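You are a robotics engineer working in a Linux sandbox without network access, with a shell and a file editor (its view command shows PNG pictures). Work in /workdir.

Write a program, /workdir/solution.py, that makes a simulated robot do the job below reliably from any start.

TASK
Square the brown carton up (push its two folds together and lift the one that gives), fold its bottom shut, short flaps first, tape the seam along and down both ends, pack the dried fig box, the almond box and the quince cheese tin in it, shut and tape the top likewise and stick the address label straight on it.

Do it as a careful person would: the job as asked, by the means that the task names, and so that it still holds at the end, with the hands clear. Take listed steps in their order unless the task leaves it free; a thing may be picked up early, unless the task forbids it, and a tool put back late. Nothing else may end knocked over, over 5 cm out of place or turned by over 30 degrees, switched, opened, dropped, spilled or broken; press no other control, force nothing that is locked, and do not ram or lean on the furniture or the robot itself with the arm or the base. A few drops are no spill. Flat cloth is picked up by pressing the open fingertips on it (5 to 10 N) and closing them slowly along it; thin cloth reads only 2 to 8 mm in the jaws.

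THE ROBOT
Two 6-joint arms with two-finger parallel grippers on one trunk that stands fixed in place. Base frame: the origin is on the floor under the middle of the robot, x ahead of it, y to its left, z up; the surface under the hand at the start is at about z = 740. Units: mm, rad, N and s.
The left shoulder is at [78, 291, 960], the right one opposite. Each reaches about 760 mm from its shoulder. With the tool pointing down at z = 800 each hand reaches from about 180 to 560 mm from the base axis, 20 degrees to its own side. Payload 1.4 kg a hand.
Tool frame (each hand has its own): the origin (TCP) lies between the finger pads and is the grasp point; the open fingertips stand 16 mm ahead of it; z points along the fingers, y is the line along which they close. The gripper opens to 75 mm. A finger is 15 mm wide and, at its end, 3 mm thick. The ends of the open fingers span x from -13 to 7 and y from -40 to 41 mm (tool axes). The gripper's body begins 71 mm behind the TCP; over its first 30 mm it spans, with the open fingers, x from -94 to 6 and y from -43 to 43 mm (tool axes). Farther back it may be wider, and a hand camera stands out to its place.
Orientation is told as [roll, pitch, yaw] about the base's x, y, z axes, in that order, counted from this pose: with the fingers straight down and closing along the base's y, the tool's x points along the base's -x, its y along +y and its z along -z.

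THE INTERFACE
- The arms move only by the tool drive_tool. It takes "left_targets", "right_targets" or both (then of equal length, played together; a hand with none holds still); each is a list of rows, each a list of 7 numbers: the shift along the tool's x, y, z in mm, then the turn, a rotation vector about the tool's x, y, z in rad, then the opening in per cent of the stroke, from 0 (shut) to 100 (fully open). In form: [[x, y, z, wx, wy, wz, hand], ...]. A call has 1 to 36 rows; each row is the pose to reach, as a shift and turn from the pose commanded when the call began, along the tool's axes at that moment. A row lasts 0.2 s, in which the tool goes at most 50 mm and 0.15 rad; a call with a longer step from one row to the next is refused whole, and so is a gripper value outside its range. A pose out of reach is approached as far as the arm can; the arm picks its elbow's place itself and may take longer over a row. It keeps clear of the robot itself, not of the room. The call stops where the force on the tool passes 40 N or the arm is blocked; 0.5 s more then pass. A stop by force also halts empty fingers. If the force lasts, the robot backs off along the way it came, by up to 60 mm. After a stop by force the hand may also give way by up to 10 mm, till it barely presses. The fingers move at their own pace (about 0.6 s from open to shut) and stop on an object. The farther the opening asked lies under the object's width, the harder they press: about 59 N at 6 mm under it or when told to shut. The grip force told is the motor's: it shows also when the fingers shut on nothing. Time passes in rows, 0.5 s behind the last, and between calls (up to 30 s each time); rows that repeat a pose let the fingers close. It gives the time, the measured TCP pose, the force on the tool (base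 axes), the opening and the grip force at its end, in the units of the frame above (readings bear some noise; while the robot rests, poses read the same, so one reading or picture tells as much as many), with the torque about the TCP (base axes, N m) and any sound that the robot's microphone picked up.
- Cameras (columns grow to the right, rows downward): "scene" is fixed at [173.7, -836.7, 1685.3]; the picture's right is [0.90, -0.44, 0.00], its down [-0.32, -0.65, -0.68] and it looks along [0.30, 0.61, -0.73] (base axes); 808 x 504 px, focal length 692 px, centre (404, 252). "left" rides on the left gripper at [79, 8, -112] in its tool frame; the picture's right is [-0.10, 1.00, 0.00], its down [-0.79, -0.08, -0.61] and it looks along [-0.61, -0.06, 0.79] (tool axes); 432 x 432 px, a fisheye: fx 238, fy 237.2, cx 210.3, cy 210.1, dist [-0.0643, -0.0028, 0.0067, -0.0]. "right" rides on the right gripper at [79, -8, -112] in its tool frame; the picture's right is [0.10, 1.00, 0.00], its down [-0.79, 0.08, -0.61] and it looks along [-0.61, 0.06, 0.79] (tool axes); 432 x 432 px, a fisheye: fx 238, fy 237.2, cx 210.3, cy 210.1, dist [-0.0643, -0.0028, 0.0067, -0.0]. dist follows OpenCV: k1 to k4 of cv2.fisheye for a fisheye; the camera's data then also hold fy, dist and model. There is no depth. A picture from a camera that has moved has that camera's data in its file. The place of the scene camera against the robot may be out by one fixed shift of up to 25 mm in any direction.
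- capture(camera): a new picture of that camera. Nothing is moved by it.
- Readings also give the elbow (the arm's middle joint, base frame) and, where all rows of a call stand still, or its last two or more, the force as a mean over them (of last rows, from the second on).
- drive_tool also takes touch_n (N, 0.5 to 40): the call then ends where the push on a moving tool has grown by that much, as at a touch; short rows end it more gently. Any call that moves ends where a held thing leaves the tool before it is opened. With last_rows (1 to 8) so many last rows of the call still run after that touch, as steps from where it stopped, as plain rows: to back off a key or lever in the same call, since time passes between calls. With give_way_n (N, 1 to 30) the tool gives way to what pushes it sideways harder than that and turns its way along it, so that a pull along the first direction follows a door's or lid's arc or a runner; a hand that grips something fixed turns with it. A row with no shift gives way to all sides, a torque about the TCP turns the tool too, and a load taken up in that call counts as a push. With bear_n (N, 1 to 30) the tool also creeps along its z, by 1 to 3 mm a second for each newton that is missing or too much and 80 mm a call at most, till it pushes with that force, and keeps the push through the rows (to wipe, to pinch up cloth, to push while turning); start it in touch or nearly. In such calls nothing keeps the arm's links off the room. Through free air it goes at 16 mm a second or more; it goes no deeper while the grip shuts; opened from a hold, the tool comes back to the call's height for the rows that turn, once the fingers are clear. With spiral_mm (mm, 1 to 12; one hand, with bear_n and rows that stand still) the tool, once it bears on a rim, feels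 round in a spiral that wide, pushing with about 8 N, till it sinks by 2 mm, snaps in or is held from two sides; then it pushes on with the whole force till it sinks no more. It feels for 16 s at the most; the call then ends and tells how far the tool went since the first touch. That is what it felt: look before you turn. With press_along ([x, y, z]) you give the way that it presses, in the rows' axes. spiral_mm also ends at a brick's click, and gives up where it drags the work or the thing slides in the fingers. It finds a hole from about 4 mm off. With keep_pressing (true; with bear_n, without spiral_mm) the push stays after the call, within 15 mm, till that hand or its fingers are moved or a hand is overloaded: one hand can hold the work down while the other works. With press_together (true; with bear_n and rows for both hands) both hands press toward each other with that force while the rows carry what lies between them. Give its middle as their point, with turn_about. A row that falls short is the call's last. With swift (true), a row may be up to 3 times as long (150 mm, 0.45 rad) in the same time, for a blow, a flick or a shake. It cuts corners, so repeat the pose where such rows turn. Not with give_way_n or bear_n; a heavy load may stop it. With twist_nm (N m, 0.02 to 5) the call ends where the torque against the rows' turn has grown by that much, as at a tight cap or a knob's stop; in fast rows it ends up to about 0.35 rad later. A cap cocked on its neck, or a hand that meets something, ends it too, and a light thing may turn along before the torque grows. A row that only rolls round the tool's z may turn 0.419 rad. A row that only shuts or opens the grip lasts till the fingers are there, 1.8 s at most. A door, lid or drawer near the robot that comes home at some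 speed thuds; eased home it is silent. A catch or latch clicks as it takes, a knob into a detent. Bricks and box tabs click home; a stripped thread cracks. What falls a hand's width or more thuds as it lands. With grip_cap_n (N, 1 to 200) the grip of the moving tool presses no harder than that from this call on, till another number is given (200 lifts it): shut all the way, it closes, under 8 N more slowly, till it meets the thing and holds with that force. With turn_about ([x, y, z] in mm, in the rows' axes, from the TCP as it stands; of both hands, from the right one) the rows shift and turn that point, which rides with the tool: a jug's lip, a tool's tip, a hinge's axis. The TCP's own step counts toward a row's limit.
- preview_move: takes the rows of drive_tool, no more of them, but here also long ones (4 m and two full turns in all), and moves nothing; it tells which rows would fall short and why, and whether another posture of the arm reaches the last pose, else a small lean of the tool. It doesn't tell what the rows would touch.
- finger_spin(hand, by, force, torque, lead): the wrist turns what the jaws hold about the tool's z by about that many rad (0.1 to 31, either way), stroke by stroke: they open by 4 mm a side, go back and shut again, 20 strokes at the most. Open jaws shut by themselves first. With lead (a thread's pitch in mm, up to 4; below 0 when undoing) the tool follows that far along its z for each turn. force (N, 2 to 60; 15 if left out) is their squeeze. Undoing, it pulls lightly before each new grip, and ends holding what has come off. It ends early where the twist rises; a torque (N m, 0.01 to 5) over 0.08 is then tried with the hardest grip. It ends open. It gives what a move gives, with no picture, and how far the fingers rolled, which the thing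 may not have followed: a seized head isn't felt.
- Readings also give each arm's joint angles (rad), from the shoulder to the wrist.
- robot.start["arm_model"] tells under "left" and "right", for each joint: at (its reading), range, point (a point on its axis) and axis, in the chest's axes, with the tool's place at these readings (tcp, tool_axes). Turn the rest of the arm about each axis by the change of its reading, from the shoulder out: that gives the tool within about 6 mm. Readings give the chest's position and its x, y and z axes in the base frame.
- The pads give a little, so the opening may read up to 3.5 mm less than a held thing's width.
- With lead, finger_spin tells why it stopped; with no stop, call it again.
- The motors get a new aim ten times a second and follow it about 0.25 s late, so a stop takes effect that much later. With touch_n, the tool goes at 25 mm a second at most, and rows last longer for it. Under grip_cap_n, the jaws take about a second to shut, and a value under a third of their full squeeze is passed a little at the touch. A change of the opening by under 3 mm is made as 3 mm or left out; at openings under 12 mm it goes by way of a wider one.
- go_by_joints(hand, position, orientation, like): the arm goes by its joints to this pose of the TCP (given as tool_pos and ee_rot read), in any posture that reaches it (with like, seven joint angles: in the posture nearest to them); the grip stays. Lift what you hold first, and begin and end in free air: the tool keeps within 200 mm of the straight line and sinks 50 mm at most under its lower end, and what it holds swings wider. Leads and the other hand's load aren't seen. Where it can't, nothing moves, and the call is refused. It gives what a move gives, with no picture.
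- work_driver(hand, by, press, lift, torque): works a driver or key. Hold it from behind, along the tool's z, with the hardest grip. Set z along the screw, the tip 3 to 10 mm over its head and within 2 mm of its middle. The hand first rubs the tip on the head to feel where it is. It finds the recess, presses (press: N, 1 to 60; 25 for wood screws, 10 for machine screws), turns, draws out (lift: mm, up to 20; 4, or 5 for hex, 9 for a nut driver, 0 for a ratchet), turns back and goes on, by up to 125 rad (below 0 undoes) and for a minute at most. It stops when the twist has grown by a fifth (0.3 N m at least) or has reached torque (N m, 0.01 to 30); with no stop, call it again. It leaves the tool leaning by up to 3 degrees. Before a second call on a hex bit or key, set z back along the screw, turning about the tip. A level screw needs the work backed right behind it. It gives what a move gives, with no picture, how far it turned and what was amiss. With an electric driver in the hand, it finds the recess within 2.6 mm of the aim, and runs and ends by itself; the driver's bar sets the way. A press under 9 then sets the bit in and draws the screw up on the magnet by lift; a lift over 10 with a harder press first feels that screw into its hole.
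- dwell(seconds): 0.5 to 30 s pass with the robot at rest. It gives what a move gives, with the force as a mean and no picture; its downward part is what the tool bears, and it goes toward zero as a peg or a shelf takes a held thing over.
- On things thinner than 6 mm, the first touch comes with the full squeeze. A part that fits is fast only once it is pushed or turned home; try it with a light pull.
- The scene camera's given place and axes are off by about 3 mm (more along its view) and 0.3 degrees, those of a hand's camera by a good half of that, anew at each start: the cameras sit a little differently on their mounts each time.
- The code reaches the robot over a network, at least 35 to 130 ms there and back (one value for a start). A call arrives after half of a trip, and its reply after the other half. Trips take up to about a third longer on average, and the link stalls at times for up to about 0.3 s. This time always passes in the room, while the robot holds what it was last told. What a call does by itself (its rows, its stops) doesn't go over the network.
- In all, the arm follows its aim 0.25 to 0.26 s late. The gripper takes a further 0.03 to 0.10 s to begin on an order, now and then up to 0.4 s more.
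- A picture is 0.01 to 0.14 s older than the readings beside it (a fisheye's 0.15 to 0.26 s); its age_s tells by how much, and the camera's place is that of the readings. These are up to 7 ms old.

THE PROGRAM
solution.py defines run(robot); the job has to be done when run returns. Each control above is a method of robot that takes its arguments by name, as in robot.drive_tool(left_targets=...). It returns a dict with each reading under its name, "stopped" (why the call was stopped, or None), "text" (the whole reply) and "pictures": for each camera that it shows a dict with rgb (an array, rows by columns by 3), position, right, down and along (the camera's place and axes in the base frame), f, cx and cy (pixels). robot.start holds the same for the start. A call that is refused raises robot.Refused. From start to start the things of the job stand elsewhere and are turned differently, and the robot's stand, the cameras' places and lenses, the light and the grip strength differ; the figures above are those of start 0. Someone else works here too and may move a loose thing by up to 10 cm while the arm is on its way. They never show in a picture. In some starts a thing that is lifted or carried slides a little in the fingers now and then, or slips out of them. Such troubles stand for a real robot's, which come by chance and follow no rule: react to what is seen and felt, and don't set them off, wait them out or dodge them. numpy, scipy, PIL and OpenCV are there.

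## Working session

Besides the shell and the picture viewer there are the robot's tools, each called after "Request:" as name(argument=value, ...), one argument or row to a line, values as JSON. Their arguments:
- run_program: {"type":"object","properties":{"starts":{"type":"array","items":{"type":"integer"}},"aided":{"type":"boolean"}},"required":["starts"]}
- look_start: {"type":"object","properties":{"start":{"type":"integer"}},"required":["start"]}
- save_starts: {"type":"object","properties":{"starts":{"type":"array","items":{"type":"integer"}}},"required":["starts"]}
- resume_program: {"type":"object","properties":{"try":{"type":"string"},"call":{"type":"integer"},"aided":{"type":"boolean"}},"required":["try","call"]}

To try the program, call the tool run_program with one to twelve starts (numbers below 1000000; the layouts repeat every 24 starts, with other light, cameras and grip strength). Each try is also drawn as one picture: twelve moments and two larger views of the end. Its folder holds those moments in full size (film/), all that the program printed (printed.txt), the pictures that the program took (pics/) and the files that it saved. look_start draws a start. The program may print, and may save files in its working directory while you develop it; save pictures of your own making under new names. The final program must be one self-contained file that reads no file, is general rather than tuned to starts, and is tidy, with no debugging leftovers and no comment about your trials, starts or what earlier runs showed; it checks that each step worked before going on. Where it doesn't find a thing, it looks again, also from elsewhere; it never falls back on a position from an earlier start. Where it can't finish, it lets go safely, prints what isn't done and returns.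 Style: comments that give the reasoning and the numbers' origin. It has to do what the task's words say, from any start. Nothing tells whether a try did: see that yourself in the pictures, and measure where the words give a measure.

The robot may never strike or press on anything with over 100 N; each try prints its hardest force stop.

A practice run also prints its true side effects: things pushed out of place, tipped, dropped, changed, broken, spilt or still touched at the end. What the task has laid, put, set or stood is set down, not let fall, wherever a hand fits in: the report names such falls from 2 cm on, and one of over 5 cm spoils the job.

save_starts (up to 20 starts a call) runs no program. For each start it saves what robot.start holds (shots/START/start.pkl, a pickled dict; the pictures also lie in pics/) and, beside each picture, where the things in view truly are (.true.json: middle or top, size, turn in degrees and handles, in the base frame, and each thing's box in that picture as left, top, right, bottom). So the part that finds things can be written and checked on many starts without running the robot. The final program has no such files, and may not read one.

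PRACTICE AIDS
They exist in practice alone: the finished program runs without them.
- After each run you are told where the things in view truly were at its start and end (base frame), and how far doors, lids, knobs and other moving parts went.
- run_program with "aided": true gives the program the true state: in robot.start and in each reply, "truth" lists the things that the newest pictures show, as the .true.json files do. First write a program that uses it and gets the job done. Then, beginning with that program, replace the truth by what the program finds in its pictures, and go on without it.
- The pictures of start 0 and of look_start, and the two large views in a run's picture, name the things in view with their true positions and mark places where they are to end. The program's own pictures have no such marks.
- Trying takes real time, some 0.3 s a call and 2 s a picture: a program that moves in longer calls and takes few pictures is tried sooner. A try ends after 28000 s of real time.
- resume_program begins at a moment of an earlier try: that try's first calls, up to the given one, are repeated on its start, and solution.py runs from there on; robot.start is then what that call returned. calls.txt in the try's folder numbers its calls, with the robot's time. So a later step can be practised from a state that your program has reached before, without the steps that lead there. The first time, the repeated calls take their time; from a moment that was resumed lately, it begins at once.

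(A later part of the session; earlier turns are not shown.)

```bash
cd /workdir && cat src/g_start.py
```

```text
# ---------------------------------------------------------------- making room

# The carton is worked on in the middle, where both hands reach; nothing loose stays here.
WORK_ZONE = Box((480, -75, TABLE), np.eye(3), (400, 490, 400))


def outline(boxes):
    return np.vstack([box_shape([box])[0][::3] for box in boxes])


def crowding(points, boxes, room):
    """0 if the points keep this far off all boxes, 1 if they touch one, and more if they lie in it."""
    return max(0.0, 1 - min(box.distance(points).min() for box in boxes) / room)


def overhang(rig, points, margin):
    return max(0.0, 1 + rig.table.distance(points).max() / margin)


def grip_on(size, pitch, off, tilt=0.0):
    """The hand's pose in the frame of a box or tin: across its width, with the tips 16 mm below its top."""
    R = Rx(tilt) @ axes(vec(np.sin(pitch), 0, -np.cos(pitch)), X)
    return vec(off, 0, size[2] / 2 - 16) - R @ TIP, R


def on_thing(thing, grip, above=0.0, gap=None):
    return to(thing.p + thing.R @ grip[0] + Z * above, thing.R @ grip[1], gap)


def down_to(thing, grip):
    return [on_thing(thing, grip, 70), on_thing(thing, grip)]


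def carry(rig, hand, name, grip):
    """Tells the arm what it holds: its width, its weight, and balls that cover it."""
    arm, inside = rig.arm[hand], lambda p: (p - grip[0]) @ grip[1]
    if name == 'gun':
        balls, arm.width, arm.load, arm.spot = GUN_BALLS, HANDLE_WIDTH, (5, inside(vec(0, -15, 0))), inside(ROLLER)
    else:
        x, y, r = GOODS[name] / 2
        balls = np.array([(a, b, 0, r + 2) for a in np.linspace(r - x, x - r, 4) for b in (r - y, y - r)])
        arm.width, arm.load = 2 * y, (1.5, inside(NOTHING))
    arm.holding, arm.grip, arm.held = name, grip, np.c_[inside(balls[:, :3]), balls[:, 3]]


def measure_grip(rig, hand):
    """Sees how the held thing lies in the hand now: between flat jaws it can slide two ways and pivot."""
    arm = rig.arm[hand]
    name, (place, turn) = arm.holding, arm.grip
    rig.check_grip(hand, name)
    colour, shape = ('brown', ROLL) if name == 'gun' else (KINDS[name].colour, KINDS[name].shape)
    picture = snap(rig, hand, True)
    p, R = arm.pose(picture.reading + arm.offset)

    def seen(x):
        own = R @ rot(vec(0, x[3], 0)) @ turn.T
        return placed(shape, p + R @ x[:3] - own @ place, own)

    fits = [refine(picture, colour, seen, (slide, 0, 0, 0), (6, 1.5, 3, 0.08), 12) for slide in (0, -12, 12, -24, 24)]
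    fit = max(fits, key=lambda fit: fit.score)
    if fit.share > 0.7 and fit.matched > 15:
        turn = turn @ rot(vec(0, -fit.x[3], 0))
        carry(rig, hand, name, (place - turn @ fit.x[:3], turn))
    return fit


def opening_for(name):
    return 50 if name == 'gun' else OPEN


def take(rig, hand, name, grip):
    """Lifts a thing off the table. The card boxes and the tin get half the grip that the gun needs."""
    rig.rest(OTHER[hand])
    rig.come(hand, on_thing(rig.things[name], grip, 70, opening_for(name)))
    thing = find(rig, hand, name)
    rig.move(hand, on_thing(thing, grip, 45), on_thing(thing, grip), speed=12, hold=1)
    rig.grip(hand, 0, 200 if name == 'gun' else 30)
    carry(rig, hand, name, grip)
    try:
        rig.check_grip(hand, name)
    except Retry:
        rig.arm[hand].empty()
        rig.grip(hand, opening_for(name))
        rig.move(hand, on_thing(thing, grip, 70), speed=12)
        raise
    rig.move(hand, on_thing(thing, grip, 40), speed=10, hold=1)
    rig.check_grip(hand, name)


def put(rig, hand, thing):
    """Sets the held thing down where `thing` says. The arm takes off its weight before the fingers open."""
    rig.come(hand, on_thing(thing, rig.arm[hand].grip, 40))
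    measure_grip(rig, hand)
    grip = rig.arm[hand].grip
    rig.move(hand, on_thing(thing, grip, 25), on_thing(thing, grip, 1), speed=7)
    rig.arm[hand].empty()
    rig.move(hand, to(), hold=1)
    rig.grip(hand, opening_for(thing.name))
    rig.things[thing.name] = thing
    rig.move(hand, on_thing(thing, grip, 70), speed=20)


def put_back(rig, hand):
    """Empties a hand that trouble has left holding something."""
    if rig.arm[hand].holding:
        put(rig, hand, rig.things[rig.arm[hand].holding])


def both_ends(thing):
    """A box looks the same from both ends, a tin from all sides."""
    return [thing.at(thing.p, thing.yaw + turn * DEG) for turn in range(0, 360, 20 if thing.name == 'tin' else 180)]


@persistent
def set_aside(rig, name, keep_out):
    """Moves one of the goods, unless it lies outside these boxes and so that the hand can take it for packing."""
    hand, size, packing = OWNER[name], GOODS[name], packing_grip(name)
    put_back(rig, hand)
    others, now = rig.room([name]), rig.things[name]
    fixed = [box for key, box in rig.things.items() if key != name]

    def cost(thing):
        points = outline([thing])
        return crowding(points, keep_out, 20) + crowding(points, fixed, 45) / 2 + overhang(rig, points, 15)

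    if cost(now) < 0.3 and rig.choose(hand, [(0, t) for t in both_ends(now)], lambda t: down_to(t, packing), others, OPEN,
                                      other=False)[0] > 0.7:
        return
    options = [(abs(pitch) / 150 + abs(off) / 200 + abs(tilt) / 40, thing, grip_on(size, pitch * DEG, off, tilt * DEG))
               for thing, pitch, off, tilt in product(both_ends(now), (0, -15, 15, -30), (0, -20, 20), (0, -10, 10))
               if name != 'tin' or not (off or tilt)]
    rig.things[name], grip = rig.choose(hand, options, down_to, others, OPEN, other=False)[1]
    options = []
    for x, y, turn in product(range(290, 541, 25), range(210, 621, 25), (-60, -30, 0, 30, 60)):
        p = vec(x, y * SIDE[hand], KINDS[name].height)
        thing = now.at(p, heading(mount(hand) - p) + turn * DEG)
        options.append((cost(thing) + norm(p - now.p) / 3000 + abs(turn) / 1000, thing))
    place, = rig.choose(hand, options, lambda t: down_to(t, packing) + down_to(t, grip), others, OPEN, other=False)[1]
    take(rig, hand, name, grip)
    put(rig, hand, place)


# ---------------------------------------------------------------- squaring the carton up

def flat_room(c):
    """The room that squaring takes: the carton flat, and with its left wall rising and leaning over."""
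    return [box for skew in (FLAT, SQUARE, 135 * DEG) for box in c.raised(skew).boxes()]


def flat_place(rig):
    """Where the flat carton is squared: its flaps' edge on the table, in reach of both hands, off the fixed things."""
    fixed = [rig.things[name] for name in ('label', 'leaflet', 'gun')]
    points = outline(flat_room(lying_flat((0, 0), 0)))[::2]

    def cost(x, y):
        moved = points + vec(x, y, 0)
        return (crowding(moved, fixed, 30) + overhang(rig, moved[moved[:, 2] < TABLE + 5], 12)
                + np.hypot(x - 470, y + 120) / 400)

    return vec(*min(product(range(430, 511, 10), range(-180, -79, 10)), key=lambda xy: cost(*xy))), 0.0


def sliding_way(rig, place):
    """The carton's middle and yaw on its way to a place, by a bend that keeps it off the fixed things."""
    c, fixed = rig.carton, [rig.things[name] for name in ('label', 'leaflet', 'gun')]
    rim = (outline(c.boxes())[::2] - c.p) @ Rz(c.yaw)

    def poses(bend):
        return [(c.p + vec(*place[0] - c.p[:2], 0) * t + bend * np.sin(np.pi * t), c.yaw + wrap(place[1] - c.yaw) * t)
                for t in np.linspace(0, 1, 7)]

    def cost(bend):
        return norm(bend) / 200 + sum(crowding(p + rim @ Rz(yaw).T, fixed, 20) for p, yaw in poses(bend))

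    return poses(min((vec(x, y, 0) for x, y in product((0, -20, -40, -60), (0, -30, 30))), key=cost))


@persistent
def drag(rig, place):
    """Slides the flat or shut carton with one open hand on it: the tips grip three times as well as the table does."""
    def ways(spot, roll, lean, *stages):
        R = Rz(roll) @ DOWN @ Ry(-lean)
        return [tip_at(p + Rz(yaw) @ spot + Z * height, Rz(yaw) @ R, TIP, OPEN, push) for (p, yaw), height, push in stages]

    flat = rig.carton.skew < 30 * DEG
    spots = ([vec(x, y, BOARD + SHORT / 2 * np.sin(FLAT)) for x, y in product((0, -45, 45), (-25, -75))] if flat else
             [vec(0, y, LID) for y in (-25, 25)])
    # The carton stays some 4 degrees behind the hand's turn.
    beyond = lambda: (place[0], place[1] + np.clip(wrap(place[1] - rig.carton.yaw), -4 * DEG, 4 * DEG))
    path = sliding_way(rig, beyond())
    options = [(norm(spot[:2] - (0, -25)) / 400 + lean / 100, spot, roll * DEG, lean * DEG)
               for spot, roll, lean in product(spots, range(-180, 180, 30), (0, 12, 24))]
    plan = lambda *o: ways(*o, (path[0], 60, None), (path[-1], 60, None), *[(pose, 0, -10 * Z) for pose in path[::2]])
    plans = {h: rig.choose(h, options, plan, list(rig.things.values()), OPEN, other=False) for h in HANDS}
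    hand = 'right' if plans['right'][0] > plans['left'][0] - 0.2 else 'left'
    how = plans[hand][1]
    put_back(rig, hand)
    rig.rest(OTHER[hand])
    rig.come(hand, *ways(*how, (path[0], 60, None)))
    confirm(rig, hand)
    path = sliding_way(rig, beyond())
    rig.move(hand, *ways(*how, (path[0], 10, None)), speed=15)
    rig.move(hand, *ways(*how, (path[0], 0, None), (path[0], -1, -10 * Z)), speed=4)
    # The table's friction, 0.27 of the 13 N on it, is pushed for in advance: the soft wrist would trail by 15 mm.
    drags = [(b, -1, -10 * Z + 3 * (b[0] - a[0]) / max(norm(b[0] - a[0]), 8)) for a, b in zip(path, path[1:])]
    rig.move(hand, *ways(*how, *drags), speed=8, turn=0.05, hold=1)
    rig.carton = rig.carton.moved(*place)
    rig.move(hand, *ways(*how, (path[-1], 0, NOTHING), (path[-1], 60, None)), speed=15, hold=1)
    look(rig, hand)


def stands_at(c, place, within):
    """Whether the carton is within so many mm of the place, and a quarter as many degrees."""
    return norm(c.p[:2] - place[0]) < within and abs(wrap(c.yaw - place[1])) < within * 0.25 * DEG


def slide(rig, place, within):
    for _ in range(3):
        if not stands_at(rig.carton, place, within):
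            drag(rig, place)


@persistent
def square(rig):
    """Opens the flat carton. Its creases are too stiff for a push between the folds alone, so the left hand pins the
    lower layer while the right one lifts the fold that gives and pushes it toward the other.

    The walls spring back by 55 degrees, so they are taken to their stop at 135.
    """
    def frame():
        """Origin on the lower wall's inner face, at the fold that stays; x away, y left, z up."""
        c = rig.carton
        A = c.R @ Ry(SQUARE)
        return c.wall('near')[0] + A @ vec(0, LONG / 2, BOARD / 2), A

    # The long flap below stands out 3.5 mm beyond the short one on it. The shut tips' far corner goes onto that lip.
    corner, heel = vec(-3, 2.5, 16), vec(-3, -14.5, 16)

    def pin(ahead, height, lean, push=None):
        p, A = frame()
        R = A @ axes(vec(np.sin(lean), 0, -np.cos(lean)), Y)
        return tip_at(p + A @ vec(ahead - RIM, -120, height), R, corner, 0, None if push is None else A @ push)

    def fold(angle, radius, out, push, lean, swing):
        """The fingers, 25 mm apart, take the fold between them and swing so that the camera passes the left hand."""
        (p, A), late = frame(), np.clip(angle / (60 * DEG) - 1, 0, 1)
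        R = A @ Rz(20 * DEG * late + swing) @ Rx(lean) @ Rz(-25 * DEG * late) @ DOWN
        outward = vec(0, -np.cos(angle), np.sin(angle))
        return tip_at(p + A @ (vec(-110, -LONG, -out) + radius * outward), R, heel, 25, -push * A @ outward)

    # While the fold lies low it would slip off the slanting finger, but for the push toward the other fold.
    first = rig.carton.skew - FLAT
    arc = [(a, 141 if a < 100 * DEG else 136, 3.5, np.interp(a / DEG, [20, 55], [3.5, 0]))
           for a in np.arange(first + 5 * DEG, 137 * DEG, 5 * DEG)]
    things = list(rig.things.values())
    rig.arm['left'].spot, rig.arm['right'].spot = corner, heel
    lean, = rig.choose('left', [(abs(a - 40) / 50, a * DEG) for a in (30, 35, 40, 45)],
                       lambda a: [pin(0, 50, a), pin(0, 12, a, -14 * Z)], things, 0, room=5, other=False)[1]
    pinning = rig.arm['left'].swept([pin(4, 0, lean, -14 * Z)], 0)
    options = [(abs(a - 35) / 50 + abs(b) / 60, a * DEG, b * DEG) for a, b in product((25, 35, 45), range(-20, 21, 10))]
    how = rig.choose('right', options, lambda *o: [fold(first, 162, -8, 0, *o)] + [fold(*a, *o) for a in arc[2::4]],
                     things + pinning, 25, other=False)[1]
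    rig.come('right', fold(first, 162, -70, 0, *how))
    confirm(rig, 'right')
    rig.move('right', fold(first, 162, -8, 0, *how), speed=12)
    seen = rig.carton
    rig.come('left', pin(-8, 40, lean))
    confirm(rig, 'left')
    # The tips come in level with the upper layer's edge and go 3 mm too far: they or the carton give way.
    rig.move('left', pin(-8, 4.5, lean), speed=8)
    rig.settle('left')
    rig.move('left', pin(6.5, 4.5, lean), speed=3, hold=1)
    rig.move('left', pin(5, 0, lean), pin(4, -0.5, lean, vec(2, 0, -14)), speed=2, hold=1)
    rig.carton = seen
    rig.move('right', fold(first, 158, 5.5, 0, *how), fold(first, 143, 5.5, 0, *how), fold(first, 141, 5, 3.5, *how), speed=3, hold=1)
    rig.move('right', *[fold(*a, *how) for a in arc[:7]], speed=4)
    rig.move('right', *[fold(*a, *how) for a in arc[6:]], speed=8, hold=2)
    rig.wait(30)              # a crease that is held bent springs back less
    rig.move('right', *[fold(a * DEG, 136, 3.5, 0, *how) for a in range(130, 80, -5)], speed=10)
    A = frame()[1]
    rig.shift('right', A @ vec(0, -15, 50), speed=12)
    rig.carton = seen.raised(80 * DEG)
    rig.move('left', to(push=NOTHING), to(rig.arm['left'].aim[0] + A @ vec(-8, 0, 55)), speed=12, hold=1)
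    for hand in HANDS:
        rig.arm[hand].spot = TIP
    if look(rig, 'right').skew < 62 * DEG:
        raise Retry('the carton does not stay square')


@persistent
def stand_up(rig, xy, yaw):
    """Lifts the lying carton by its upper long flap and stands it on its other end. The flap hardly bends."""
    goal = standing(xy, yaw, False).but(skew=rig.carton.skew)

    def ways(side, tilt, lean, off):
        # A level hand is too near the shoulder, so it comes slanting down and the carton tips up into the grip.
        c = rig.carton
        start, end = (flap_hold(k, 'far', side, -3 * DEG, lean, off) for k in (c, goal))
        R0 = flap_hold(c, 'far', side, -tilt, lean, off)[1]
        corners = (np.vstack([box.corners() for box in c.boxes()]) - start[0]) @ start[1]
        path = [to(start[0] + c.R[:, 2] * 48, R0, 50), to(start[0], R0), to(start[0] + 8 * Z, R0), to(start[0] + 58 * Z, R0)]
        for t in np.linspace(0, 1, 9)[1:]:
            p, R = start[0] + (end[0] - start[0]) * t, R0 @ rot(rotvec(R0.T @ end[1]) * t)
            path.append(to(vec(*p[:2], TABLE + 28 - (corners @ R[2]).min()), R))
        return path + [end, flap_hold(goal, 'far', side, 0, lean, off)]

    options = lambda hand: [(abs(tilt - 22) / 60 + abs(lean - 52) / 100 + abs(off - 40) / 300, SIDE[hand], tilt * DEG, lean * DEG, off)
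                            for tilt, lean, off in product((20, 25, 30, 35), range(40, 77, 6), (10, 40, 70))]
    plans = {h: rig.choose(h, options(h), ways, list(rig.things.values()), 50, other=False) for h in HANDS}
    hand = max(HANDS, key=lambda h: plans[h][0])
    how = plans[hand][1]
    rig.arm[hand].spot = NOTHING
    rig.rest(OTHER[hand])
    rig.come(hand, ways(*how)[0])
    confirm(rig, hand)
    path = ways(*how)
    rig.move(hand, path[1], speed=10)
    grip_flap(rig, hand, to(path[2][0], gap=0))
    rig.move(hand, *path[3:-2], speed=12, turn=0.08, hold=1)
    rig.carton = goal
    rig.move(hand, *path[-2:], speed=5, turn=0.06, hold=1)
    leave_flap(rig, hand)
    look(rig, hand)


def open_carton(rig):
    """Clears the middle of the table, brings the flat carton there, squares it up and stands it bottom up."""
    home = park_gun(rig)
    place = flat_place(rig)
    swept = [Box(p, Rz(yaw), (2 * RIM + 30, LONG + SHORT + 30, 200)) for p, yaw in sliding_way(rig, place)]
    fold = Box(vec(*place[0] - (110, 185), TABLE), np.eye(3), (120, 90, 200))       # where the right hand comes down
    for name in sorted(GOODS, key=lambda name: -abs(rig.things[name].p[1])):
        set_aside(rig, name, swept + [WORK_ZONE, fold])
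    slide(rig, place, 18)
    square(rig)
    stand_up(rig, *BOTTOM)
    return home
```

```bash
cd /workdir && cat src/h_flaps.py src/j_turn.py src/m_job.py
```

```text
# ---------------------------------------------------------------- folding the flaps

TIP_END = vec(-2, 0, 16)      # middle of the shut fingertips' end face


def spring_back(angle):
    """Where a flap comes to rest after it was bent this far (measured from 50 to 155 degrees)."""
    return max(0.62 * (angle - 10 * DEG), 0)


def flap_hold(c, wall, side, angle=0.0, lean=52 * DEG, off=40, radius=55):
    """A grip on an open flap, 20 mm deep, from a hand that leans along it: upright, it would be out of reach."""
    _, along, out, _ = c.wall(wall)
    edge = c.R[:, 2] * np.cos(angle) - out * np.sin(angle)
    return to(c.on_flap(wall, angle, radius, -BOARD / 2) + along * side * off,
              axes(-edge * np.cos(lean) - along * side * np.sin(lean), along * side))


def grip_flap(rig, hand, way):
    rig.move(hand, way, speed=10)
    rig.move(hand, to(gap=0), hold=4)
    rig.arm[hand].width = BOARD
    rig.check_grip(hand, 'flap')


def leave_flap(rig, hand, gap=40):
    rig.arm[hand].empty()
    rig.move(hand, to(gap=gap), hold=2)
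    rig.move(hand, backed(rig.arm[hand].aim, 60), speed=14, hold=1)


@persistent
def shift_open(rig, place, within=12):
    """Moves the standing carton by one of its long flaps, unless it is within so many mm of the place."""
    def ways(wall, side, lean):
        c, (xy, yaw) = rig.carton, place
        path = [flap_hold(c.moved(c.p[:2] + (xy - c.p[:2]) * t, c.yaw + wrap(yaw - c.yaw) * t), wall, side,
                          c.flaps[UP, wall], lean) for t in np.linspace(0, 1, 5)]
        return [backed(path[0], 60, 45), *path, backed(path[-1], 60)]

    if stands_at(rig.carton, place, within):
        return
    options = lambda hand: [(abs(lean - 52) / 100 + abs(rig.carton.flaps[UP, wall]) / 2, wall, SIDE[hand], lean * DEG)
                            for wall, lean in product(('far', 'near'), (40, 52, 64))]
    plans = {h: rig.choose(h, options(h), ways, list(rig.things.values()), 45, other=False) for h in HANDS}
    hand = max(HANDS, key=lambda h: plans[h][0])
    how = plans[hand][1]
    rig.rest(OTHER[hand])
    rig.arm[hand].spot = NOTHING
    rig.come(hand, ways(*how)[0])
    confirm(rig, hand)
    path = ways(*how)[1:-1]
    grip_flap(rig, hand, path[0])
    # Lifted by 5 mm the wall hardly rubs, and the carton keeps its shape; the soft wrist's lag is then made up for.
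    rig.move(hand, *[to(p + 5 * Z, R) for p, R, *_ in path], speed=12, turn=0.08, hold=1)
    rig.carton = rig.carton.moved(*place)
    rig.move(hand, to(path[-1][0] - rig.miss(hand) * (1, 1, 0)), speed=6, hold=1)
    leave_flap(rig, hand)
    if not stands_at(look(rig, hand), place, 20):
        raise Retry('the carton does not go to its place')


def crease(rig, hand, wall):
    """Folds a flap inward with the fingertips on its edge.

    A push on its face would slide the empty carton away. Pressing down on the edge folds it with a force that the
    table takes, and adds the friction for the 1.2 N inward that get it started.
    """
    long = wall in ('near', 'far')

    def way(angle, lean, pitch, camera, off, lift=0.0, down=0.0, inward=0.0):
        _, along, out, _ = rig.carton.wall(wall)
        lean = min(lean + angle / 5, max(lean, 20 * DEG))
        R = rot(out * pitch) @ axes(-Z * np.cos(lean) - out * np.sin(lean), camera * out)
        return tip_at(rig.carton.on_flap(wall, angle, FLAP) + along * off + lift * Z, R, TIP_END, 0, -down * Z - inward * out)

    # The tips' end face holds best on the edge when the hand leans outward a little.
    first = rig.carton.flaps[UP, wall]
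    options = [(abs(lean - 14) / 120 + abs(pitch) / 150 + abs(off) / 1500, lean * DEG, pitch * DEG, camera, off)
               for lean, pitch, camera, off in product(range(-26, 27, 5), range(-24, 25, 6), (1, -1),
                                                       (0, -35, 35, -70, 70) if long else (0, -25, 25))]
    # Forces measured on a long flap; a short one needs 0.8 of them.
    down = lambda a: (1.0 if long else 0.8) * np.interp(a / DEG, [0, 35, 60, 90], [9, 9, 7.5, 4.5])
    inward = lambda a: np.interp(a / DEG, [0, 15, 60, 90], [0, 1.2, 0.5, 0])
    plan = lambda *o: [way(first, *o, lift=12)] + [way(a, *o, down=down(a)) for a in np.linspace(first, SQUARE, 4)]
    giving = [(UP, w) for w in WALLS if w == wall or rig.carton.flaps[UP, w] > 30 * DEG]
    rig.rest(OTHER[hand])
    rig.arm[hand].spot = TIP_END
    how = rig.choose(hand, options, plan, rig.room(giving), 0)[1]
    rig.come(hand, way(first, *how, lift=12))
    first = confirm(rig, hand).flaps[UP, wall]
    rig.touched.add(wall)
    rig.move(hand, way(first, *how, lift=8), way(first, *how, lift=4), speed=5, hold=1)
    rig.settle(hand)
    rig.move(hand, way(first, *how, lift=0))
    arc = np.linspace(first, SQUARE, max(int((SQUARE - first) / (7 * DEG)), 6) + 2)
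    for part in np.split(arc, (1, 3, 5, 7)):
        rig.move(hand, *[way(a, *how, down=down(a), inward=inward(a)) for a in part], speed=6, hold=1)
        # Too low, the tips have missed the edge; too high, the flap is stuck and they drag the carton along.
        if abs(rig.miss(hand)[2]) > 13:
            raise Retry(f'the {wall} flap does not fold')
    rest = spring_back(SQUARE)
    rig.move(hand, way(80 * DEG, *how, down=2), way((SQUARE + rest) / 2, *how, lift=3), way(rest, *how, lift=8),
             way(rest, *how, lift=25), speed=10, hold=1)
    rig.carton = rig.carton.bent(wall, rest)
    look(rig, hand)


def overbend(rig, hand, wall):
    """Bends a creased short flap on to 150 degrees, so that it comes to rest level and the long ones pass over it.

    One finger pushes it down while the other stands outside the wall; shutting them then leaves the carton in place.
    """
    def way(height, inside, gap, lean, off, down=0.0):
        middle, along, out, _ = rig.carton.wall(wall)
        R = axes(-Z * np.cos(lean) + along * np.sin(lean), -along)
        return tip_at(middle + Z * (CREASE[wall] + height) + along * off - out * (inside - gap / 2), R, TIP, gap, -down * Z)

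    options = [(abs(lean - 4) / 100, lean * DEG, off) for lean, off in product(range(0, 21, 4), range(-40, -9, 5))]
    plan = lambda *o: [way(62, 38, 52, *o), way(-35, 38, 52, *o, 3)]
    rig.rest(OTHER[hand])
    rig.arm[hand].spot = TIP
    how = rig.choose(hand, options, plan, rig.room([(UP, wall), wall]), 52, room=10)[1]
    rig.come(hand, way(62, 38, 52, *how))
    # The push sets in where the finger meets the flap.
    meets = 38 / np.tan(np.clip(confirm(rig, hand).flaps[UP, wall], 35 * DEG, SQUARE))
    rig.touched.add(wall)
    rig.move(hand, way(meets + 5, 38, 52, *how), way(meets - 12, 38, 52, *how, 5), way(-15, 38, 52, *how, 5.5),
             way(-35, 38, 42, *how, 3), speed=7, hold=1)
    rig.move(hand, *[way(-35, gap - 2, gap, *how, 2) for gap in np.linspace(42, 20, 5)[1:]], hold=3)
    rig.wait(20)              # held for so long, the crease springs back by some 10 degrees less
    rig.move(hand, way(-33, 28, 34, *how, 2), way(-20, 34, 44, *how, 1), way(25, 34, 44, *how), speed=10, hold=1)
    rig.carton = rig.carton.bent(wall, SQUARE)
    look(rig, hand)


@persistent
def fold_short(rig, wall, place):
    """Each hand folds the short flap on its own side."""
    shift_open(rig, place, 30)
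    if rig.carton.flaps[UP, wall] < 41 * DEG:
        crease(rig, wall, wall)
    if 41 * DEG < rig.carton.flaps[UP, wall] < 82 * DEG:
        overbend(rig, wall, wall)
    if rig.carton.flaps[UP, wall] < 82 * DEG:
        raise Retry(f'the {wall} flap does not stay down')
    rig.carton = rig.carton.bent(wall, min(rig.carton.flaps[UP, wall], 95 * DEG))       # it creeps back to that


def bend_long(rig, wall):
    """Bends a long flap down in a grip at its end. The push downward keeps the light carton from tipping."""
    def way(angle, side, lean, off, last, down=0.0):
        p, R, *_ = flap_hold(rig.carton, wall, side, angle, lean, off, 60)
        return to(p, R, None, -down * Z)

    first = rig.carton.flaps[UP, wall]
    plan = lambda *o: ([backed(way(first, *o), 55), backed(way(spring_back(o[-1]), *o), 60)]
                       + [way(a, *o, 8) for a in np.linspace(first, o[-1], 5)])
    options = lambda hand: [((85 - last) / 40 + abs(lean - 60) / 200, SIDE[hand], lean * DEG, off, last * DEG)
                            for lean, off, last in product(range(45, 81, 5), (70, 85), range(65, 86, 5))]
    boxes = rig.room([(UP, w) for w in (wall, 'left', 'right')])
    for hand in HANDS:
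        rig.arm[hand].spot = NOTHING
    plans = {h: rig.choose(h, options(h), plan, boxes, 10, room=3, other=False) for h in HANDS}
    hand = max(HANDS, key=lambda h: plans[h][0] + plans[h][1][-1])
    how = plans[hand][1]
    rig.rest(OTHER[hand])
    rig.come(hand, backed(way(first, *how), 55, 40))
    first = confirm(rig, hand).flaps[UP, wall]
    rig.touched.add(wall)
    grip_flap(rig, hand, way(first, *how))
    rig.move(hand, *[way(a, *how, 8) for a in np.linspace(first, how[-1], 10)], speed=8, turn=0.06, hold=1)
    rig.wait(15)
    rest = spring_back(how[-1])
    rig.move(hand, *[way(a, *how, down) for a, down in zip(np.linspace(how[-1], rest, 4), (6, 4, 2, 0))], speed=8)
    rig.carton = rig.carton.bent(wall, rest)
    leave_flap(rig, hand, 20)
    look(rig, hand)


@persistent
def fold_long(rig, wall, place):
    """Creases a long flap so that it rests leaning inward. Behind the far one no fingertip reaches its edge."""
    shift_open(rig, place, 20)
    if wall == 'near':
        crease(rig, 'right', wall)
    else:
        bend_long(rig, wall)
    if rig.carton.flaps[UP, wall] < (40 if wall == 'near' else 30) * DEG:
        raise Retry(f'the {wall} flap does not stay folded')


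def seam(c):
    """Middle of the lid, and as rows the directions along the seam (leftward), across it (to the robot), and up."""
    along = level(c.yaw + np.pi / 2)
    return c.p + Z * LID, np.array([along, np.cross(Z, along), Z])


def hold_shut(rig):
    """The open left hand comes down on both long flaps and stays, leaning away from where the tape begins."""
    spot = vec(6, 0, 16)

    def way(at, lean, twist, height, gap=None, down=0.0, share=0.0):
        """share: 1 is midway between the flaps' edges as they stand, 0 on the seam."""
        c, (middle, (along, across, _)) = rig.carton, seam(rig.carton)
        off = share * FLAP / 2 * (np.sin(c.flaps[UP, 'far']) - np.sin(c.flaps[UP, 'near']))
        R = Rz(twist) @ axes(-Z * np.cos(lean) - along * np.sin(lean), along)
        return tip_at(middle + along * at + across * off + Z * height, R, spot, gap, -down * Z)

    options = [(abs(at - 50) / 200 + abs(lean - 30) / 40 + twist / 60, at, lean * DEG, twist * DEG)
               for at, lean, twist in product((35, 50, 65, 80), (26, 30, 33, 36), (0, 8, 16, 24))]
    rig.arm['left'].spot = spot
    how = rig.choose('left', options, lambda *o: [way(*o, 70), way(*o, 0, down=14)], list(rig.things.values()), 72, other=False)[1]
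    rig.come('left', way(*how, 70, 72, share=1))
    c = confirm(rig, 'left')
    rig.touched |= {'near', 'far'}
    if min(c.flaps[UP, 'near'], c.flaps[UP, 'far']) < 70 * DEG:
        rig.move('left', way(*how, 62, share=1), way(*how, 46, share=1), speed=8)
        rig.move('left', way(*how, 34, down=6, share=0.5), way(*how, 20, 60, 11), way(*how, 8, 40, 13), speed=4)
    else:
        rig.move('left', way(*how, 25, 40), way(*how, 2), speed=8)
    rig.move('left', way(*how, 0, down=14), speed=4, hold=2)
    if abs(rig.miss('left')[2] + 4) > 9:      # the reading runs 0.3 mm a newton ahead of the tips
        raise Retry('the long flaps do not go down')
    rig.carton = rig.carton.bent('near', SQUARE).bent('far', SQUARE)


# ---------------------------------------------------------------- turning the carton over

def tumble(rig):
    """Tips the carton a quarter turn away from the robot, pinched between the fingertips on its short walls.

    The pinched spot lies on the line from the lower far edge through the centre of gravity, so that the carton hangs
    by it with this edge down. The edge slides while the carton is raised and lowered, and sticks while it goes over
    the top; the hands roll along with it.
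    """
    force, rise, fall = 5.5, -10 * DEG, 26 * DEG

    def pinched():
        """The spot, and its distance and angle from that edge. The shut flaps put the weight 11 mm off the middle."""
        c = rig.carton
        forward, corners = level(c.yaw), np.vstack([box.corners() for box in c.boxes()])
        edge = c.p + forward * ((corners - c.p) @ forward).max() + Z * (TABLE - c.p[2])
        arm = 1.42 * (c.place(0, 0, -11) - edge)
        return edge + arm, norm(arm), np.arctan2(arm @ forward, arm[2])

    def state(y, turned):
        """The middle between the fingertips and the carton's yaw when it has turned this far."""
        (centre, radius, first), start = pinched(), rig.carton.yaw
        share = min(turned / (rise - first), 1)
        swing = radius * (np.sin(np.clip(first + turned, rise, fall)) - np.sin(rise))
        p = centre + (vec(400, y, 0) - centre) * share + X * swing
        return vec(p[0], p[1], TABLE + radius * np.cos(first + turned)), start * (1 - share)

    def way(hand, how, turned, off=0.0, push=0.0, bear=0.0):
        y, lean, roll = how
        p, turn = state(y, turned)
        out = level(turn + np.pi / 2) * SIDE[hand]
        # The tips only grip on an upright face while the fingers point less than 17 degrees downward.
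        R = axes(level(turn) * np.sin(lean) - out * np.cos(lean) - Z * 0.17, -Z) @ Rz(SIDE[hand] * (roll - turned))
        return tip_at(p + out * (END + 2 + off), R, TIP_END, 0, Z * bear - out * push)

    def best(hand, y):
        rig.arm[hand].spot = TIP_END
        options = [(lean / 200 + abs(roll - 45) / 400, (y, lean * DEG, roll * DEG))
                   for lean, roll in product(range(0, 46, 5), range(0, 91, 15))]
        plan = lambda o: [way(hand, o, a, 0, force) for a in angles[::2]] + [way(hand, o, a, 30) for a in angles[::12]]
        return rig.choose(hand, options, plan, list(rig.things.values()), 0, room=15, other=False)

    # It goes over the top straight ahead of the robot, or as much to the right as keeps the left hand off the feeder.
    angles = np.linspace(0, SQUARE, 13)
    y = max((-15, -40, -65), key=lambda y: min(best(hand, y)[0] for hand in HANDS) + y / 500)
    how = {hand: best(hand, y)[1][0] for hand in HANDS}
    both = lambda angles, *a: {h: [way(h, how[h], angle, *a) for angle in angles] for h in HANDS}
    for hand in HANDS:
        rig.come(hand, way(hand, how[hand], 0, 30))
    confirm(rig, 'right')
    rig.go(**both([0], 8), speed=10)
    rig.go(**both([0], -2), speed=3)
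    rig.go(**both([0], -3, force), hold=1)
    for part, bear in zip(np.split(angles[1:], 4), (1.0, 0.3, 0.0, 0.5)):
        rig.go(**both(part, -3, force, bear), speed=9, turn=0.07, hold=1)
    rig.go(**both([SQUARE], -3, force, -0.5), hold=1)
    rig.go(**both([SQUARE], 0))
    rig.go(**both([SQUARE], 30), speed=8, hold=1)
    c, turn = rig.carton, Ry(SQUARE) @ Rz(-rig.carton.yaw)
    rig.carton = c.but(p=state(y, SQUARE)[0] + turn @ (c.p - pinched()[0]), R=turn @ c.R)
    look(rig, 'right')


@persistent
def turn_over(rig):
    """Stands the carton on its taped end."""
    for _ in range(4):
        if rig.carton.R[2, 2] > -0.7:
            tumble(rig)
    c = rig.carton
    if c.R[2, 2] > -0.7:
        raise GiveUp('the carton does not turn over')
    rig.carton = standing(c.p[:2], c.yaw, True).but(skew=np.pi - c.skew)


# ---------------------------------------------------------------- the job

# The carton's places (x, y and yaw), chosen for the arms' reach.
BOTTOM = vec(442, -80), 7 * DEG
LEFT_PACKS = vec(425, 20), -15 * DEG
TOP = vec(455, -97), 4 * DEG
```

```bash
cd /workdir && cat src/i_tape.py src/k_pack.py src/l_label.py; cat dev/z3.py
```

```text
# ---------------------------------------------------------------- the tape gun

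# The gun's frame, measured in the pictures: origin in the roll's hub, x to its front, z up as it lies on its side.
ROLLER, ROLLER_RADIUS = vec(107, -63.5, 0), 12.5
HANDLE_Y, HANDLE_WIDTH = -27.5, 22.0
ROLL = joined(ring(55.1, 25, 90), ring(38.6, 25, 90))
GUN_BALLS = np.array([(28 * np.cos(a), 28 * np.sin(a), 0, 30) for a in np.arange(7) * 2 * np.pi / 7]
                     + [(x, HANDLE_Y, 0, 17) for x in (-70, -100, -125, -150, -175)]
                     + [(x, -52, z, 15) for x in (55, 80, 105) for z in (-14, 14)])


def gun_grip(along, lean, camera):
    """The hand's pose in that frame, across the handle; camera is 1 toward the gun's front and -1 toward its rear."""
    return vec(along, HANDLE_Y, -6), axes(vec(np.sin(lean), 0, -np.cos(lean)), camera * X)


# The wrist only rolls far enough for taping with its camera toward the gun's front, and only reaches a gun that
# points away from the robot with the camera toward its rear. So the gun is parked crosswise and taken anew there.
WORK = gun_grip(-80, -12 * DEG, 1)


def carrying_grip(rig, *places):
    """The grip nearest to the gun's weight that reaches it at these places."""
    options = [((-95 - along) / 100 + lean / 150, gun_grip(along, lean * DEG, -1))
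               for along, lean in product((-95, -110, -125), (0, 8, 16, 24, 32, 40))] + [(0.2, WORK)]
    plan = lambda grip: [way for place in places for way in down_to(place, grip)]
    return rig.choose('right', options, plan, rig.room(['gun']), 50, room=5, other=False)[1][0]


@persistent
def park_gun(rig):
    """Lays the gun at the table's right end, and returns where it lay."""
    put_back(rig, 'right')
    gun, others = rig.things['gun'], rig.room(['gun'])
    grip, options = carrying_grip(rig, gun), []
    for x, y, turn in product(range(360, 561, 25), range(-660, -449, 25), (70, 85, 100)):
        yaw = heading(vec(x, y, 0) - mount('right')) + turn * DEG
        place = gun.at(vec(x, y, KINDS['gun'].height) - Rz(yaw) @ vec(-90, HANDLE_Y, 0), yaw)
        points = outline([place])
        # It leaves the tin room beside the work zone; only its roll has to be on the table.
        options.append((crowding(points, [WORK_ZONE], 130) + crowding(points, others, 30) + overhang(rig, place.p[None], 80), place))
    place, = rig.choose('right', options, lambda t: down_to(t, grip) + down_to(t, WORK), others, 50, room=5, other=False)[1]
    take(rig, 'right', 'gun', grip)
    gun = rig.things['gun']
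    put(rig, 'right', place)
    return gun


@persistent
def return_gun(rig, home):
    put_back(rig, 'right')
    take(rig, 'right', 'gun', carrying_grip(rig, rig.things['gun'], home))
    put(rig, 'right', home)
    find(rig, 'right', 'gun')


def fetch_gun(rig, grip):
    """Takes the gun for taping, and anew if it has slid more than 15 mm along its handle."""
    arm = rig.arm['right']
    if arm.holding and norm(arm.grip[0] - grip[0]) > 15:
        put_back(rig, 'right')
    if not arm.holding:
        if rig.choose('right', [(0,)], lambda: down_to(rig.things['gun'], grip), rig.room(['gun']), 50, 5, False)[0] < 0.3:
            park_gun(rig)
        take(rig, 'right', 'gun', grip)


END, TAIL = LONG / 2 + BOARD, 55      # from the middle to the outside of an end wall; the roller's way down it
STEEP = 75 * DEG                      # the gun's tilt at the left wall, where the handle has to clear the table


def roller_at(c, grip, place, tilt, push=NOTHING, turn=NOTHING):
    """The roller's middle at this place (along, across, above) from the lid's middle; tilt leans the handle ahead."""
    middle, S = seam(c)
    front = -Z * np.cos(tilt) - S[0] * np.sin(tilt)
    G = rot(turn) @ np.column_stack([front, np.cross(S[1], front), S[1]])
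    return to(middle + place @ S + G @ (grip[0] - ROLLER), G @ grip[1], None, push @ S)


def hold_beside(rig, path):
    """The shut left hand presses on the near long flap, out of the way of the right arm along this path."""
    left = rig.arm['left']
    middle, (along, across, _) = seam(rig.carton)

    def way(at, back, aside, roll, height=0.0, down=0.0):
        return tip_at(middle + along * at + across * 58 + Z * height, rot(vec(aside, back, 0)) @ Rz(roll) @ DOWN,
                      TIP_END, 0, -down * Z)

    # The tips grip on the lid at leans of up to 32 degrees.
    options = [(np.hypot(back, aside) / 150 + abs(at) / 600, at, back * DEG, aside * DEG, roll * DEG)
               for at, back, aside, roll in product((-60, -35, -10, 15, 40), (-30, -24, -16, -8), (-28, -20, -10, 0, 10), range(-120, 121, 30))
               if np.hypot(back, aside) < 33]
    left.spot = TIP_END
    plan = lambda *o: [way(*o, 25), way(*o, 0, 13), left.told(way(*o, -2, 13))]
    how = rig.choose('left', options, plan, rig.arm['right'].swept(path), 0, room=15, other=False)[1]
    rig.come('left', way(*how, 25))
    rig.move('left', way(*how, 0), speed=6)
    rig.move('left', way(*how, -2, 13), hold=1)


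def lift_left(rig):
    """The left hand lets go of the lid and waits high up, above the right arm's way."""
    rig.move('left', to(push=NOTHING), to(rig.arm['left'].aim[0] + 35 * Z), speed=10)
    rig.travel('left', to(vec(330, 440, 1280), axes(vec(1, 0.3, -0.3), -Z)))


class Roller:
    """Drives the gun's roller over the carton, and corrects the soft arm in the directions in which it is free."""

    def __init__(self, rig):
        self.rig, self.arm = rig, rig.arm['right']
        self.shift, self.turn = np.zeros(3), np.zeros(3)

    def ways(self, *stages, wall=False):
        """A stage is (along, above, tilt, push along, push up). Tape only sticks while the roller lies within 5
        degrees of flat on the card, so on the walls it follows the carton's skew."""
        turn = self.turn + Z * (self.rig.carton.skew - SQUARE) * wall
        return [roller_at(self.rig.carton, self.arm.grip, vec(t, 0, z) + self.shift, tilt, vec(ahead, 0, up), turn)
                for t, z, tilt, ahead, up in stages]

    def roll(self, free, *stages, speed=5):
        """Returns where the roller got to."""
        rig, wall = self.rig, not free[0]
        rig.move('right', *self.ways(*stages, wall=wall), speed=speed, turn=0.06, hold=1)
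        rig.check_grip('right', 'gun')
        middle, S = seam(rig.carton)
        place = S @ (rig.point('right', self.arm.spot) - middle)
        self.shift = np.clip(self.shift - 0.8 * (place - vec(stages[-1][0], 0, stages[-1][1])) * free, -12, 12)
        self.turn = np.clip(0.3 * self.turn - 0.7 * (rotvec(rig.at('right')[1] @ self.arm.aim[1].T)), -0.08, 0.08)
        return place


def lay_tape(rig):
    """Rolls the tape up the right wall, along the seam and down the left wall, and tears it off there."""
    roller, r = Roller(rig), ROLLER_RADIUS
    roll, on_wall, on_lid, on_edge = roller.roll, (0, 1, 1), (1, 1, 0), (0, 1, 0)
    roll(on_wall, (-END - r - 12, -TAIL, 0, 0, 0), speed=10)
    roll(on_wall, (-END - r - 4, -TAIL, 0, 0, 0))
    # The tape takes hold from 3.5 N on. Under a push the readings put the roller 4 mm and 1 mm a newton too far.
    roll(on_wall, (-END - r + 2, -TAIL, 0, 0, 0), (-END - r + 9, -TAIL, 0, 5.5, 0))
    roll(on_wall, (-END - r + 9, -30, 0, 5.5, 0.7))
    roll(on_wall, (-END - r + 8, -12, 0, 4.5, 0.7))
    # It creeps over the edge with little push, or it would jump ahead by 12 mm for each newton.
    corner = roll(on_wall, (-END - r + 6, -4, 0, 2, 0.7))[0]
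    for k in range(8):
        place = roll(on_edge, (corner + 4 * k, min(3 + 4 * k, r + 2), 0, 1.8, 0.3))
        if place[0] > corner + r + 3:
            break
    roller.shift[2] = 0
    roll(on_lid, (place[0] + 3, r, 0, 1.3, -2.5))
    for t in (35, 55, 80):
        roll(on_lid, (t - END, r, 0, 1, -6))
    lift_left(rig)            # 55 mm of tape hold the flaps
    for t, share, down in ((0, 0.2, 6), (35, 0.45, 6), (65, 0.7, 5.5), (END - 14, 1, 5)):
        roll(on_lid, (t, r, share * STEEP, 1, -down))
    hold_beside(rig, roller.ways((END - 14, r, STEEP, 1, -5), (END + r + 10, 0, STEEP, 0, 0), (END + r - 8, -TAIL, STEEP, -4.5, 0),
                                 (END + r + 25, -TAIL, STEEP, 0, 0)))
    height = roll(on_lid, (END - 8, r, STEEP, 1, -2.5))[2]
    for k in range(8):
        if roll(on_edge, (END - 2 + 5 * k, height - min(2 * k, 8), STEEP, 1, -2))[2] < height - 12:
            break
    for z, push in ((-8, 0.5), (-22, 1.5), (-30, 4), (-TAIL, 4.5)):
        roll(on_wall, (END + r - 3 - push, z, STEEP, -push, -0.7))
    roll(NOTHING, (END + r + 12, -TAIL, STEEP, 0, 0))
    lift_left(rig)
    # With the gun tilted back the tape runs over the blade, and tears once 100 mm of it are free.
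    for out, z in ((15, -TAIL + 10), (50, -10), (60, 40), (60, 70)):
        roll(NOTHING, (END + r + out, z, 35 * DEG, 0, 0), speed=12)


def taping_grip(rig):
    """The grip that leaves the arm most room on the roller's way, and its share of the margins.

    At the left wall the arm is nearly straight, and each degree that the gun is turned takes 8 mm of its reach.
    A hand that leans toward the gun's front gains reach there, and loses it at the right wall.
    """
    r = ROLLER_RADIUS
    stages = [(vec(-END - r - 30, 0, -TAIL), 0, NOTHING), (vec(-END - r + 9, 0, -TAIL), 0, 5.5 * X),
              (vec(END + r + 10, 0, 0), STEEP, vec(1, 0, -2)), (vec(END + r + 18, 0, -TAIL), STEEP, NOTHING)]
    plan = lambda grip: [roller_at(rig.carton, grip, *stage, Z * turn) for stage in stages
                         for turn in (0, rig.carton.skew - SQUARE - 2 * DEG)]
    options = [(abs(lean + 14) / 50, gun_grip(-80, lean * DEG, 1)) for lean in range(-16, 1, 2)]
    return rig.choose('right', options, plan, list(rig.things.values()), HANDLE_WIDTH, room=10, other=False)


@persistent
def tape(rig, place):
    if taping_grip(rig)[0] < 0.8:
        put_back(rig, 'right')
        (shift_open if rig.carton.flaps[UP, 'far'] < 70 * DEG else slide)(rig, place, 10)
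    fetch_gun(rig, *taping_grip(rig)[1])
    rig.travel('right', *Roller(rig).ways((-END - ROLLER_RADIUS - 45, -TAIL, 0, 0, 0)))
    hold_shut(rig)
    rig.come('right', *Roller(rig).ways((-END - ROLLER_RADIUS - 30, -TAIL, 0, 0, 0)))
    measure_grip(rig, 'right')
    if norm(rig.arm['right'].grip[0] - WORK[0]) > 15:
        raise Retry('the gun slides in the hand')
    lay_tape(rig)
    rig.carton = rig.carton.sealed()


@persistent
def lay_down(rig, hand):
    put_back(rig, hand)


@persistent
def taped(rig):
    """Whether tape lies on both flaps all along the seam and 35 mm down each end.

    Its log(red / blue) exceeds that of the card beside it by 0.5 to 2, but from one side glare may wash it out.
    """
    c = look(rig, 'right')
    if min(c.flaps[UP, 'near'], c.flaps[UP, 'far']) < 75 * DEG:
        rig.carton = c.but(taped=tuple(set(c.taped) - {UP}))
        return False
    rig.carton = c.sealed()
    spots = [(t, 0) for t in range(-90, 91, 10)] + [(end * END, -z) for end in (-1, 1) for z in range(15, 36, 5)]
    covered = np.zeros((2, len(spots)), bool)
    for hand, end in (('right', -1), ('left', 1), ('left', 0)):
        if not covered.all():
            middle, S = seam(rig.carton)
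            rig.rest(OTHER[hand])
            picture = view(rig, hand, middle + S[0] * end * 80, vec(end, 1 - abs(end), 0.9) @ S, 260)
            middle, S = seam(refit(picture, rig.carton).carton)
            points = middle + np.array(spots) @ S[::2]
            orange = cv2.GaussianBlur(picture.redness + picture.yellowness, (0, 0), 1.2)
            at = lambda off: orange[picture.pixels(picture.project(points + off * S[1]))]
            facing = np.array([z == 0 or t * end > 0 for t, z in spots]) & picture.shows(points)
            covered |= [facing & (at(off) > (at(52) + at(-52)) / 2 + 0.25) for off in (-8, 8)]
    return covered.all()


def shut_and_tape(rig, place):
    for wall in ('right', 'left'):
        fold_short(rig, wall, place)
    for wall in ('far', 'near'):
        fold_long(rig, wall, place)
    seal(rig, place)


def seal(rig, place):
    """Tapes the seam, with a second strip over the first where that has not held all the way."""
    for _ in range(4):
        tape(rig, place)
        lay_down(rig, 'right')
        if taped(rig):
            return
    raise GiveUp('the tape does not stick')


# ---------------------------------------------------------------- the goods

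# Where each is set down: across and along the carton, and the hand's tilt, which keeps it off the far wall. The tin
# stays 50 mm from the end, under the short flap's sweep. The near ones cannot be tilted, for the wrist's motor.
PLACES = {'fig': (37, -18, 20 * DEG), 'almond': (-20, -46, -DEG), 'tin': (-20, 29, -DEG)}
# Hand and camera are 203 mm long and only fit in, with 9 mm to spare, when leaning and this far off the middle.
PITCH, OFF_MIDDLE = 18 * DEG, 31


def packing_grip(name):
    return grip_on(GOODS[name], PITCH, 0 if name == 'tin' else OFF_MIDDLE + PLACES[name][1] * SIDE[OWNER[name]])


@persistent
def pack(rig, name, place):
    """Sets one of the goods on the carton's floor, with the carton at this place."""
    hand, size, (across, along, tilt) = OWNER[name], GOODS[name], PLACES[name]
    arm, grip = rig.arm[hand], packing_grip(name)

    def way(height, gap=None):
        c = rig.carton
        # Above the rim, where the arm is at its longest, the hand leans toward the robot.
        R = c.R @ Ry(-np.interp(height, [45, 130], [tilt, 8 * DEG])) @ Rz(-SIDE[hand] * SQUARE)
        low = size[1] / 2 * abs(np.sin(tilt)) + size[2] / 2 * np.cos(tilt)
        p = c.place(np.interp(height, [45, 130], [across, 5]), along, 2 * BOARD - LID + low + height)
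        return to(p + R @ arm.grip[0], R @ arm.grip[1], gap)

    if not stands_at(rig.carton, place, 20):
        put_back(rig, hand)
        shift_open(rig, place)
    if not arm.holding:
        set_aside(rig, name, rig.carton.boxes())
        rig.things[name], = rig.choose(hand, [(0, t) for t in both_ends(rig.things[name])], lambda t: down_to(t, grip),
                                       rig.room([name]), OPEN, other=False)[1]
        take(rig, hand, name, grip)
    rig.come(hand, way(200))
    measure_grip(rig, hand)
    confirm(rig, hand)
    rig.move(hand, way(175), way(130), way(85), speed=12)
    rig.move(hand, way(45), speed=8, hold=1)
    rig.settle(hand)
    rig.check_grip(hand, name)
    rig.move(hand, way(4), speed=7, hold=1)
    way_out = [way(45), way(130), way(175)]
    arm.empty()
    rig.move(hand, to(gap=size[1] + 7), hold=3)
    del rig.things[name]
    rig.move(hand, *way_out, speed=12, hold=1)
    look(rig, hand)


# ---------------------------------------------------------------- the label

LABEL_PINCH = vec(-40, 0, 0)      # in its frame: 17 mm into the 23 mm that stand out over the feeder


def on_label(pose, dip, swing, camera, back=0.0, above=0.0, gap=None):
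    """The fingers lie over and under the label's near end; pose is its middle and the way to its far end."""
    z = Rz(pose[1] + swing) @ vec(np.cos(dip), 0, -np.sin(dip))
    return tip_at(pose[0] + Rz(pose[1]) @ LABEL_PINCH - level(pose[1] + swing) * back + Z * above,
                  axes(z, camera * np.cross(Z, z)), TIP, gap)


@persistent
def stick_label(rig):
    """Puts the label on the far flap, as the leaflet shows, with its long side along the seam."""
    def goal():
        middle, (along, across, _) = seam(rig.carton)
        return middle - across * 31, heading(-along)

    look(rig, 'right')
    rig.rest('right')
    view(rig, 'left', rig.things['label'].p, vec(-0.4, 0, 1), 200)
    label = find(rig, 'left', 'label')
    pose = label.p, label.yaw
    options = [(abs(dip - 15) / 100 + abs(swing) / 100, dip * DEG, swing * DEG, camera)
               for dip, swing, camera in product(range(5, 41, 5), range(-30, 31, 10), (1, -1))]
    lay = lambda height, *o: on_label(goal(), 14 * DEG, *o, np.sqrt(97 ** 2 - min(height, 45) ** 2) - 97, height)
    plan = lambda dip, *o: [on_label(pose, dip, *o, 45), on_label(pose, dip, *o), on_label(pose, dip, *o, 30, 50),
                            lay(70, *o), lay(25, *o)]
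    dip, *how = rig.choose('left', options, plan, rig.room(['label']), 30)[1]
    rig.arm['left'].spot = TIP
    rig.come('left', on_label(pose, dip, *how, 45, 0, 30))
    rig.move('left', on_label(pose, dip, *how), speed=8, hold=1)
    rig.move('left', to(gap=0), hold=4)
    rig.move('left', on_label(pose, dip, *how, 5, 20), speed=5, hold=1)
    rig.move('left', on_label(pose, dip, *how, 30, 50), on_label(pose, dip, *how, 50, 100), speed=8, hold=1)
    rig.arm['left'].held = np.array([(0, 0, z, 40) for z in (40, 85)])
    rig.come('left', lay(80, *how))
    view(rig, 'right', goal()[0] + Z * 40, Z - 0.7 * seam(rig.carton)[1][0], 240)
    confirm(rig, 'right')
    rig.move('left', *[lay(height, *how) for height in (50, 38, 26, 14)], speed=6, hold=1)
    rig.arm['left'].held = None
    middle, along = goal()[0], seam(rig.carton)[1][0]

    def dab(at, height, gap=None, down=0.0):
        return tip_at(middle + along * at + Z * height, axes(-Z + 0.45 * along, along), TIP, gap, -down * Z)

    rig.arm['right'].spot = TIP
    rig.come('right', dab(-35, 30, 45))
    rig.move('right', dab(-35, 0), dab(-35, -2, down=8), speed=6, hold=1)
    rig.move('left', to(gap=10), hold=3)
    rig.move('left', on_label(goal(), 14 * DEG, *how, 25, 17), on_label(goal(), 14 * DEG, *how, 60, 30), speed=6, hold=1)
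    rig.rest('left')
    at = -35
    for new in (-50, -15, 5, 25, 48):
        rig.move('right', dab(at, 0), dab(at, 12), dab(new, 12), dab(new, 0), dab(new, -2, down=8), speed=6, hold=1)
        at = new
    rig.move('right', dab(at, 0), dab(at, 40), speed=10)
    view(rig, 'right', middle, vec(-0.3, -0.6, 1), 220)
STAGES=[('survey',lambda g:survey(g)),('open',lambda g:G.update(home=open_carton(g))),
 ('bshort',lambda g:[fold_short(g,w,BOTTOM) for w in('right','left')]),('blong',lambda g:[fold_long(g,w,BOTTOM) for w in('far','near')]),
 ('btape',lambda g:seal(g,BOTTOM)),('over',lambda g:turn_over(g)),
 ('packed',lambda g:(pack(g,'fig',LEFT_PACKS),pack(g,'almond',LEFT_PACKS),pack(g,'tin',TOP))),
 ('tshort',lambda g:[fold_short(g,w,TOP) for w in('right','left')]),('tlong',lambda g:[fold_long(g,w,TOP) for w in('far','near')]),
 ('ttape',lambda g:seal(g,TOP)),('label',lambda g:stick_label(g)),('done',lambda g:(return_gun(g,G['home']),g.rest(*HANDS)))]
def stages(g,last):
    names=[n for n,_ in STAGES]; more=getattr(g,'more',None) or dict(stage='survey' if g.carton else None)
    if more.get('home'): G['home']=Thing('gun',*more['home'])
    for n,f in STAGES[names.index(more['stage'])+1 if more['stage'] else 0:names.index(last)+1]:
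        f(g); keep(g,n,dict(stage=n,home=G.get('home') and (G['home'].p,G['home'].yaw)))
```

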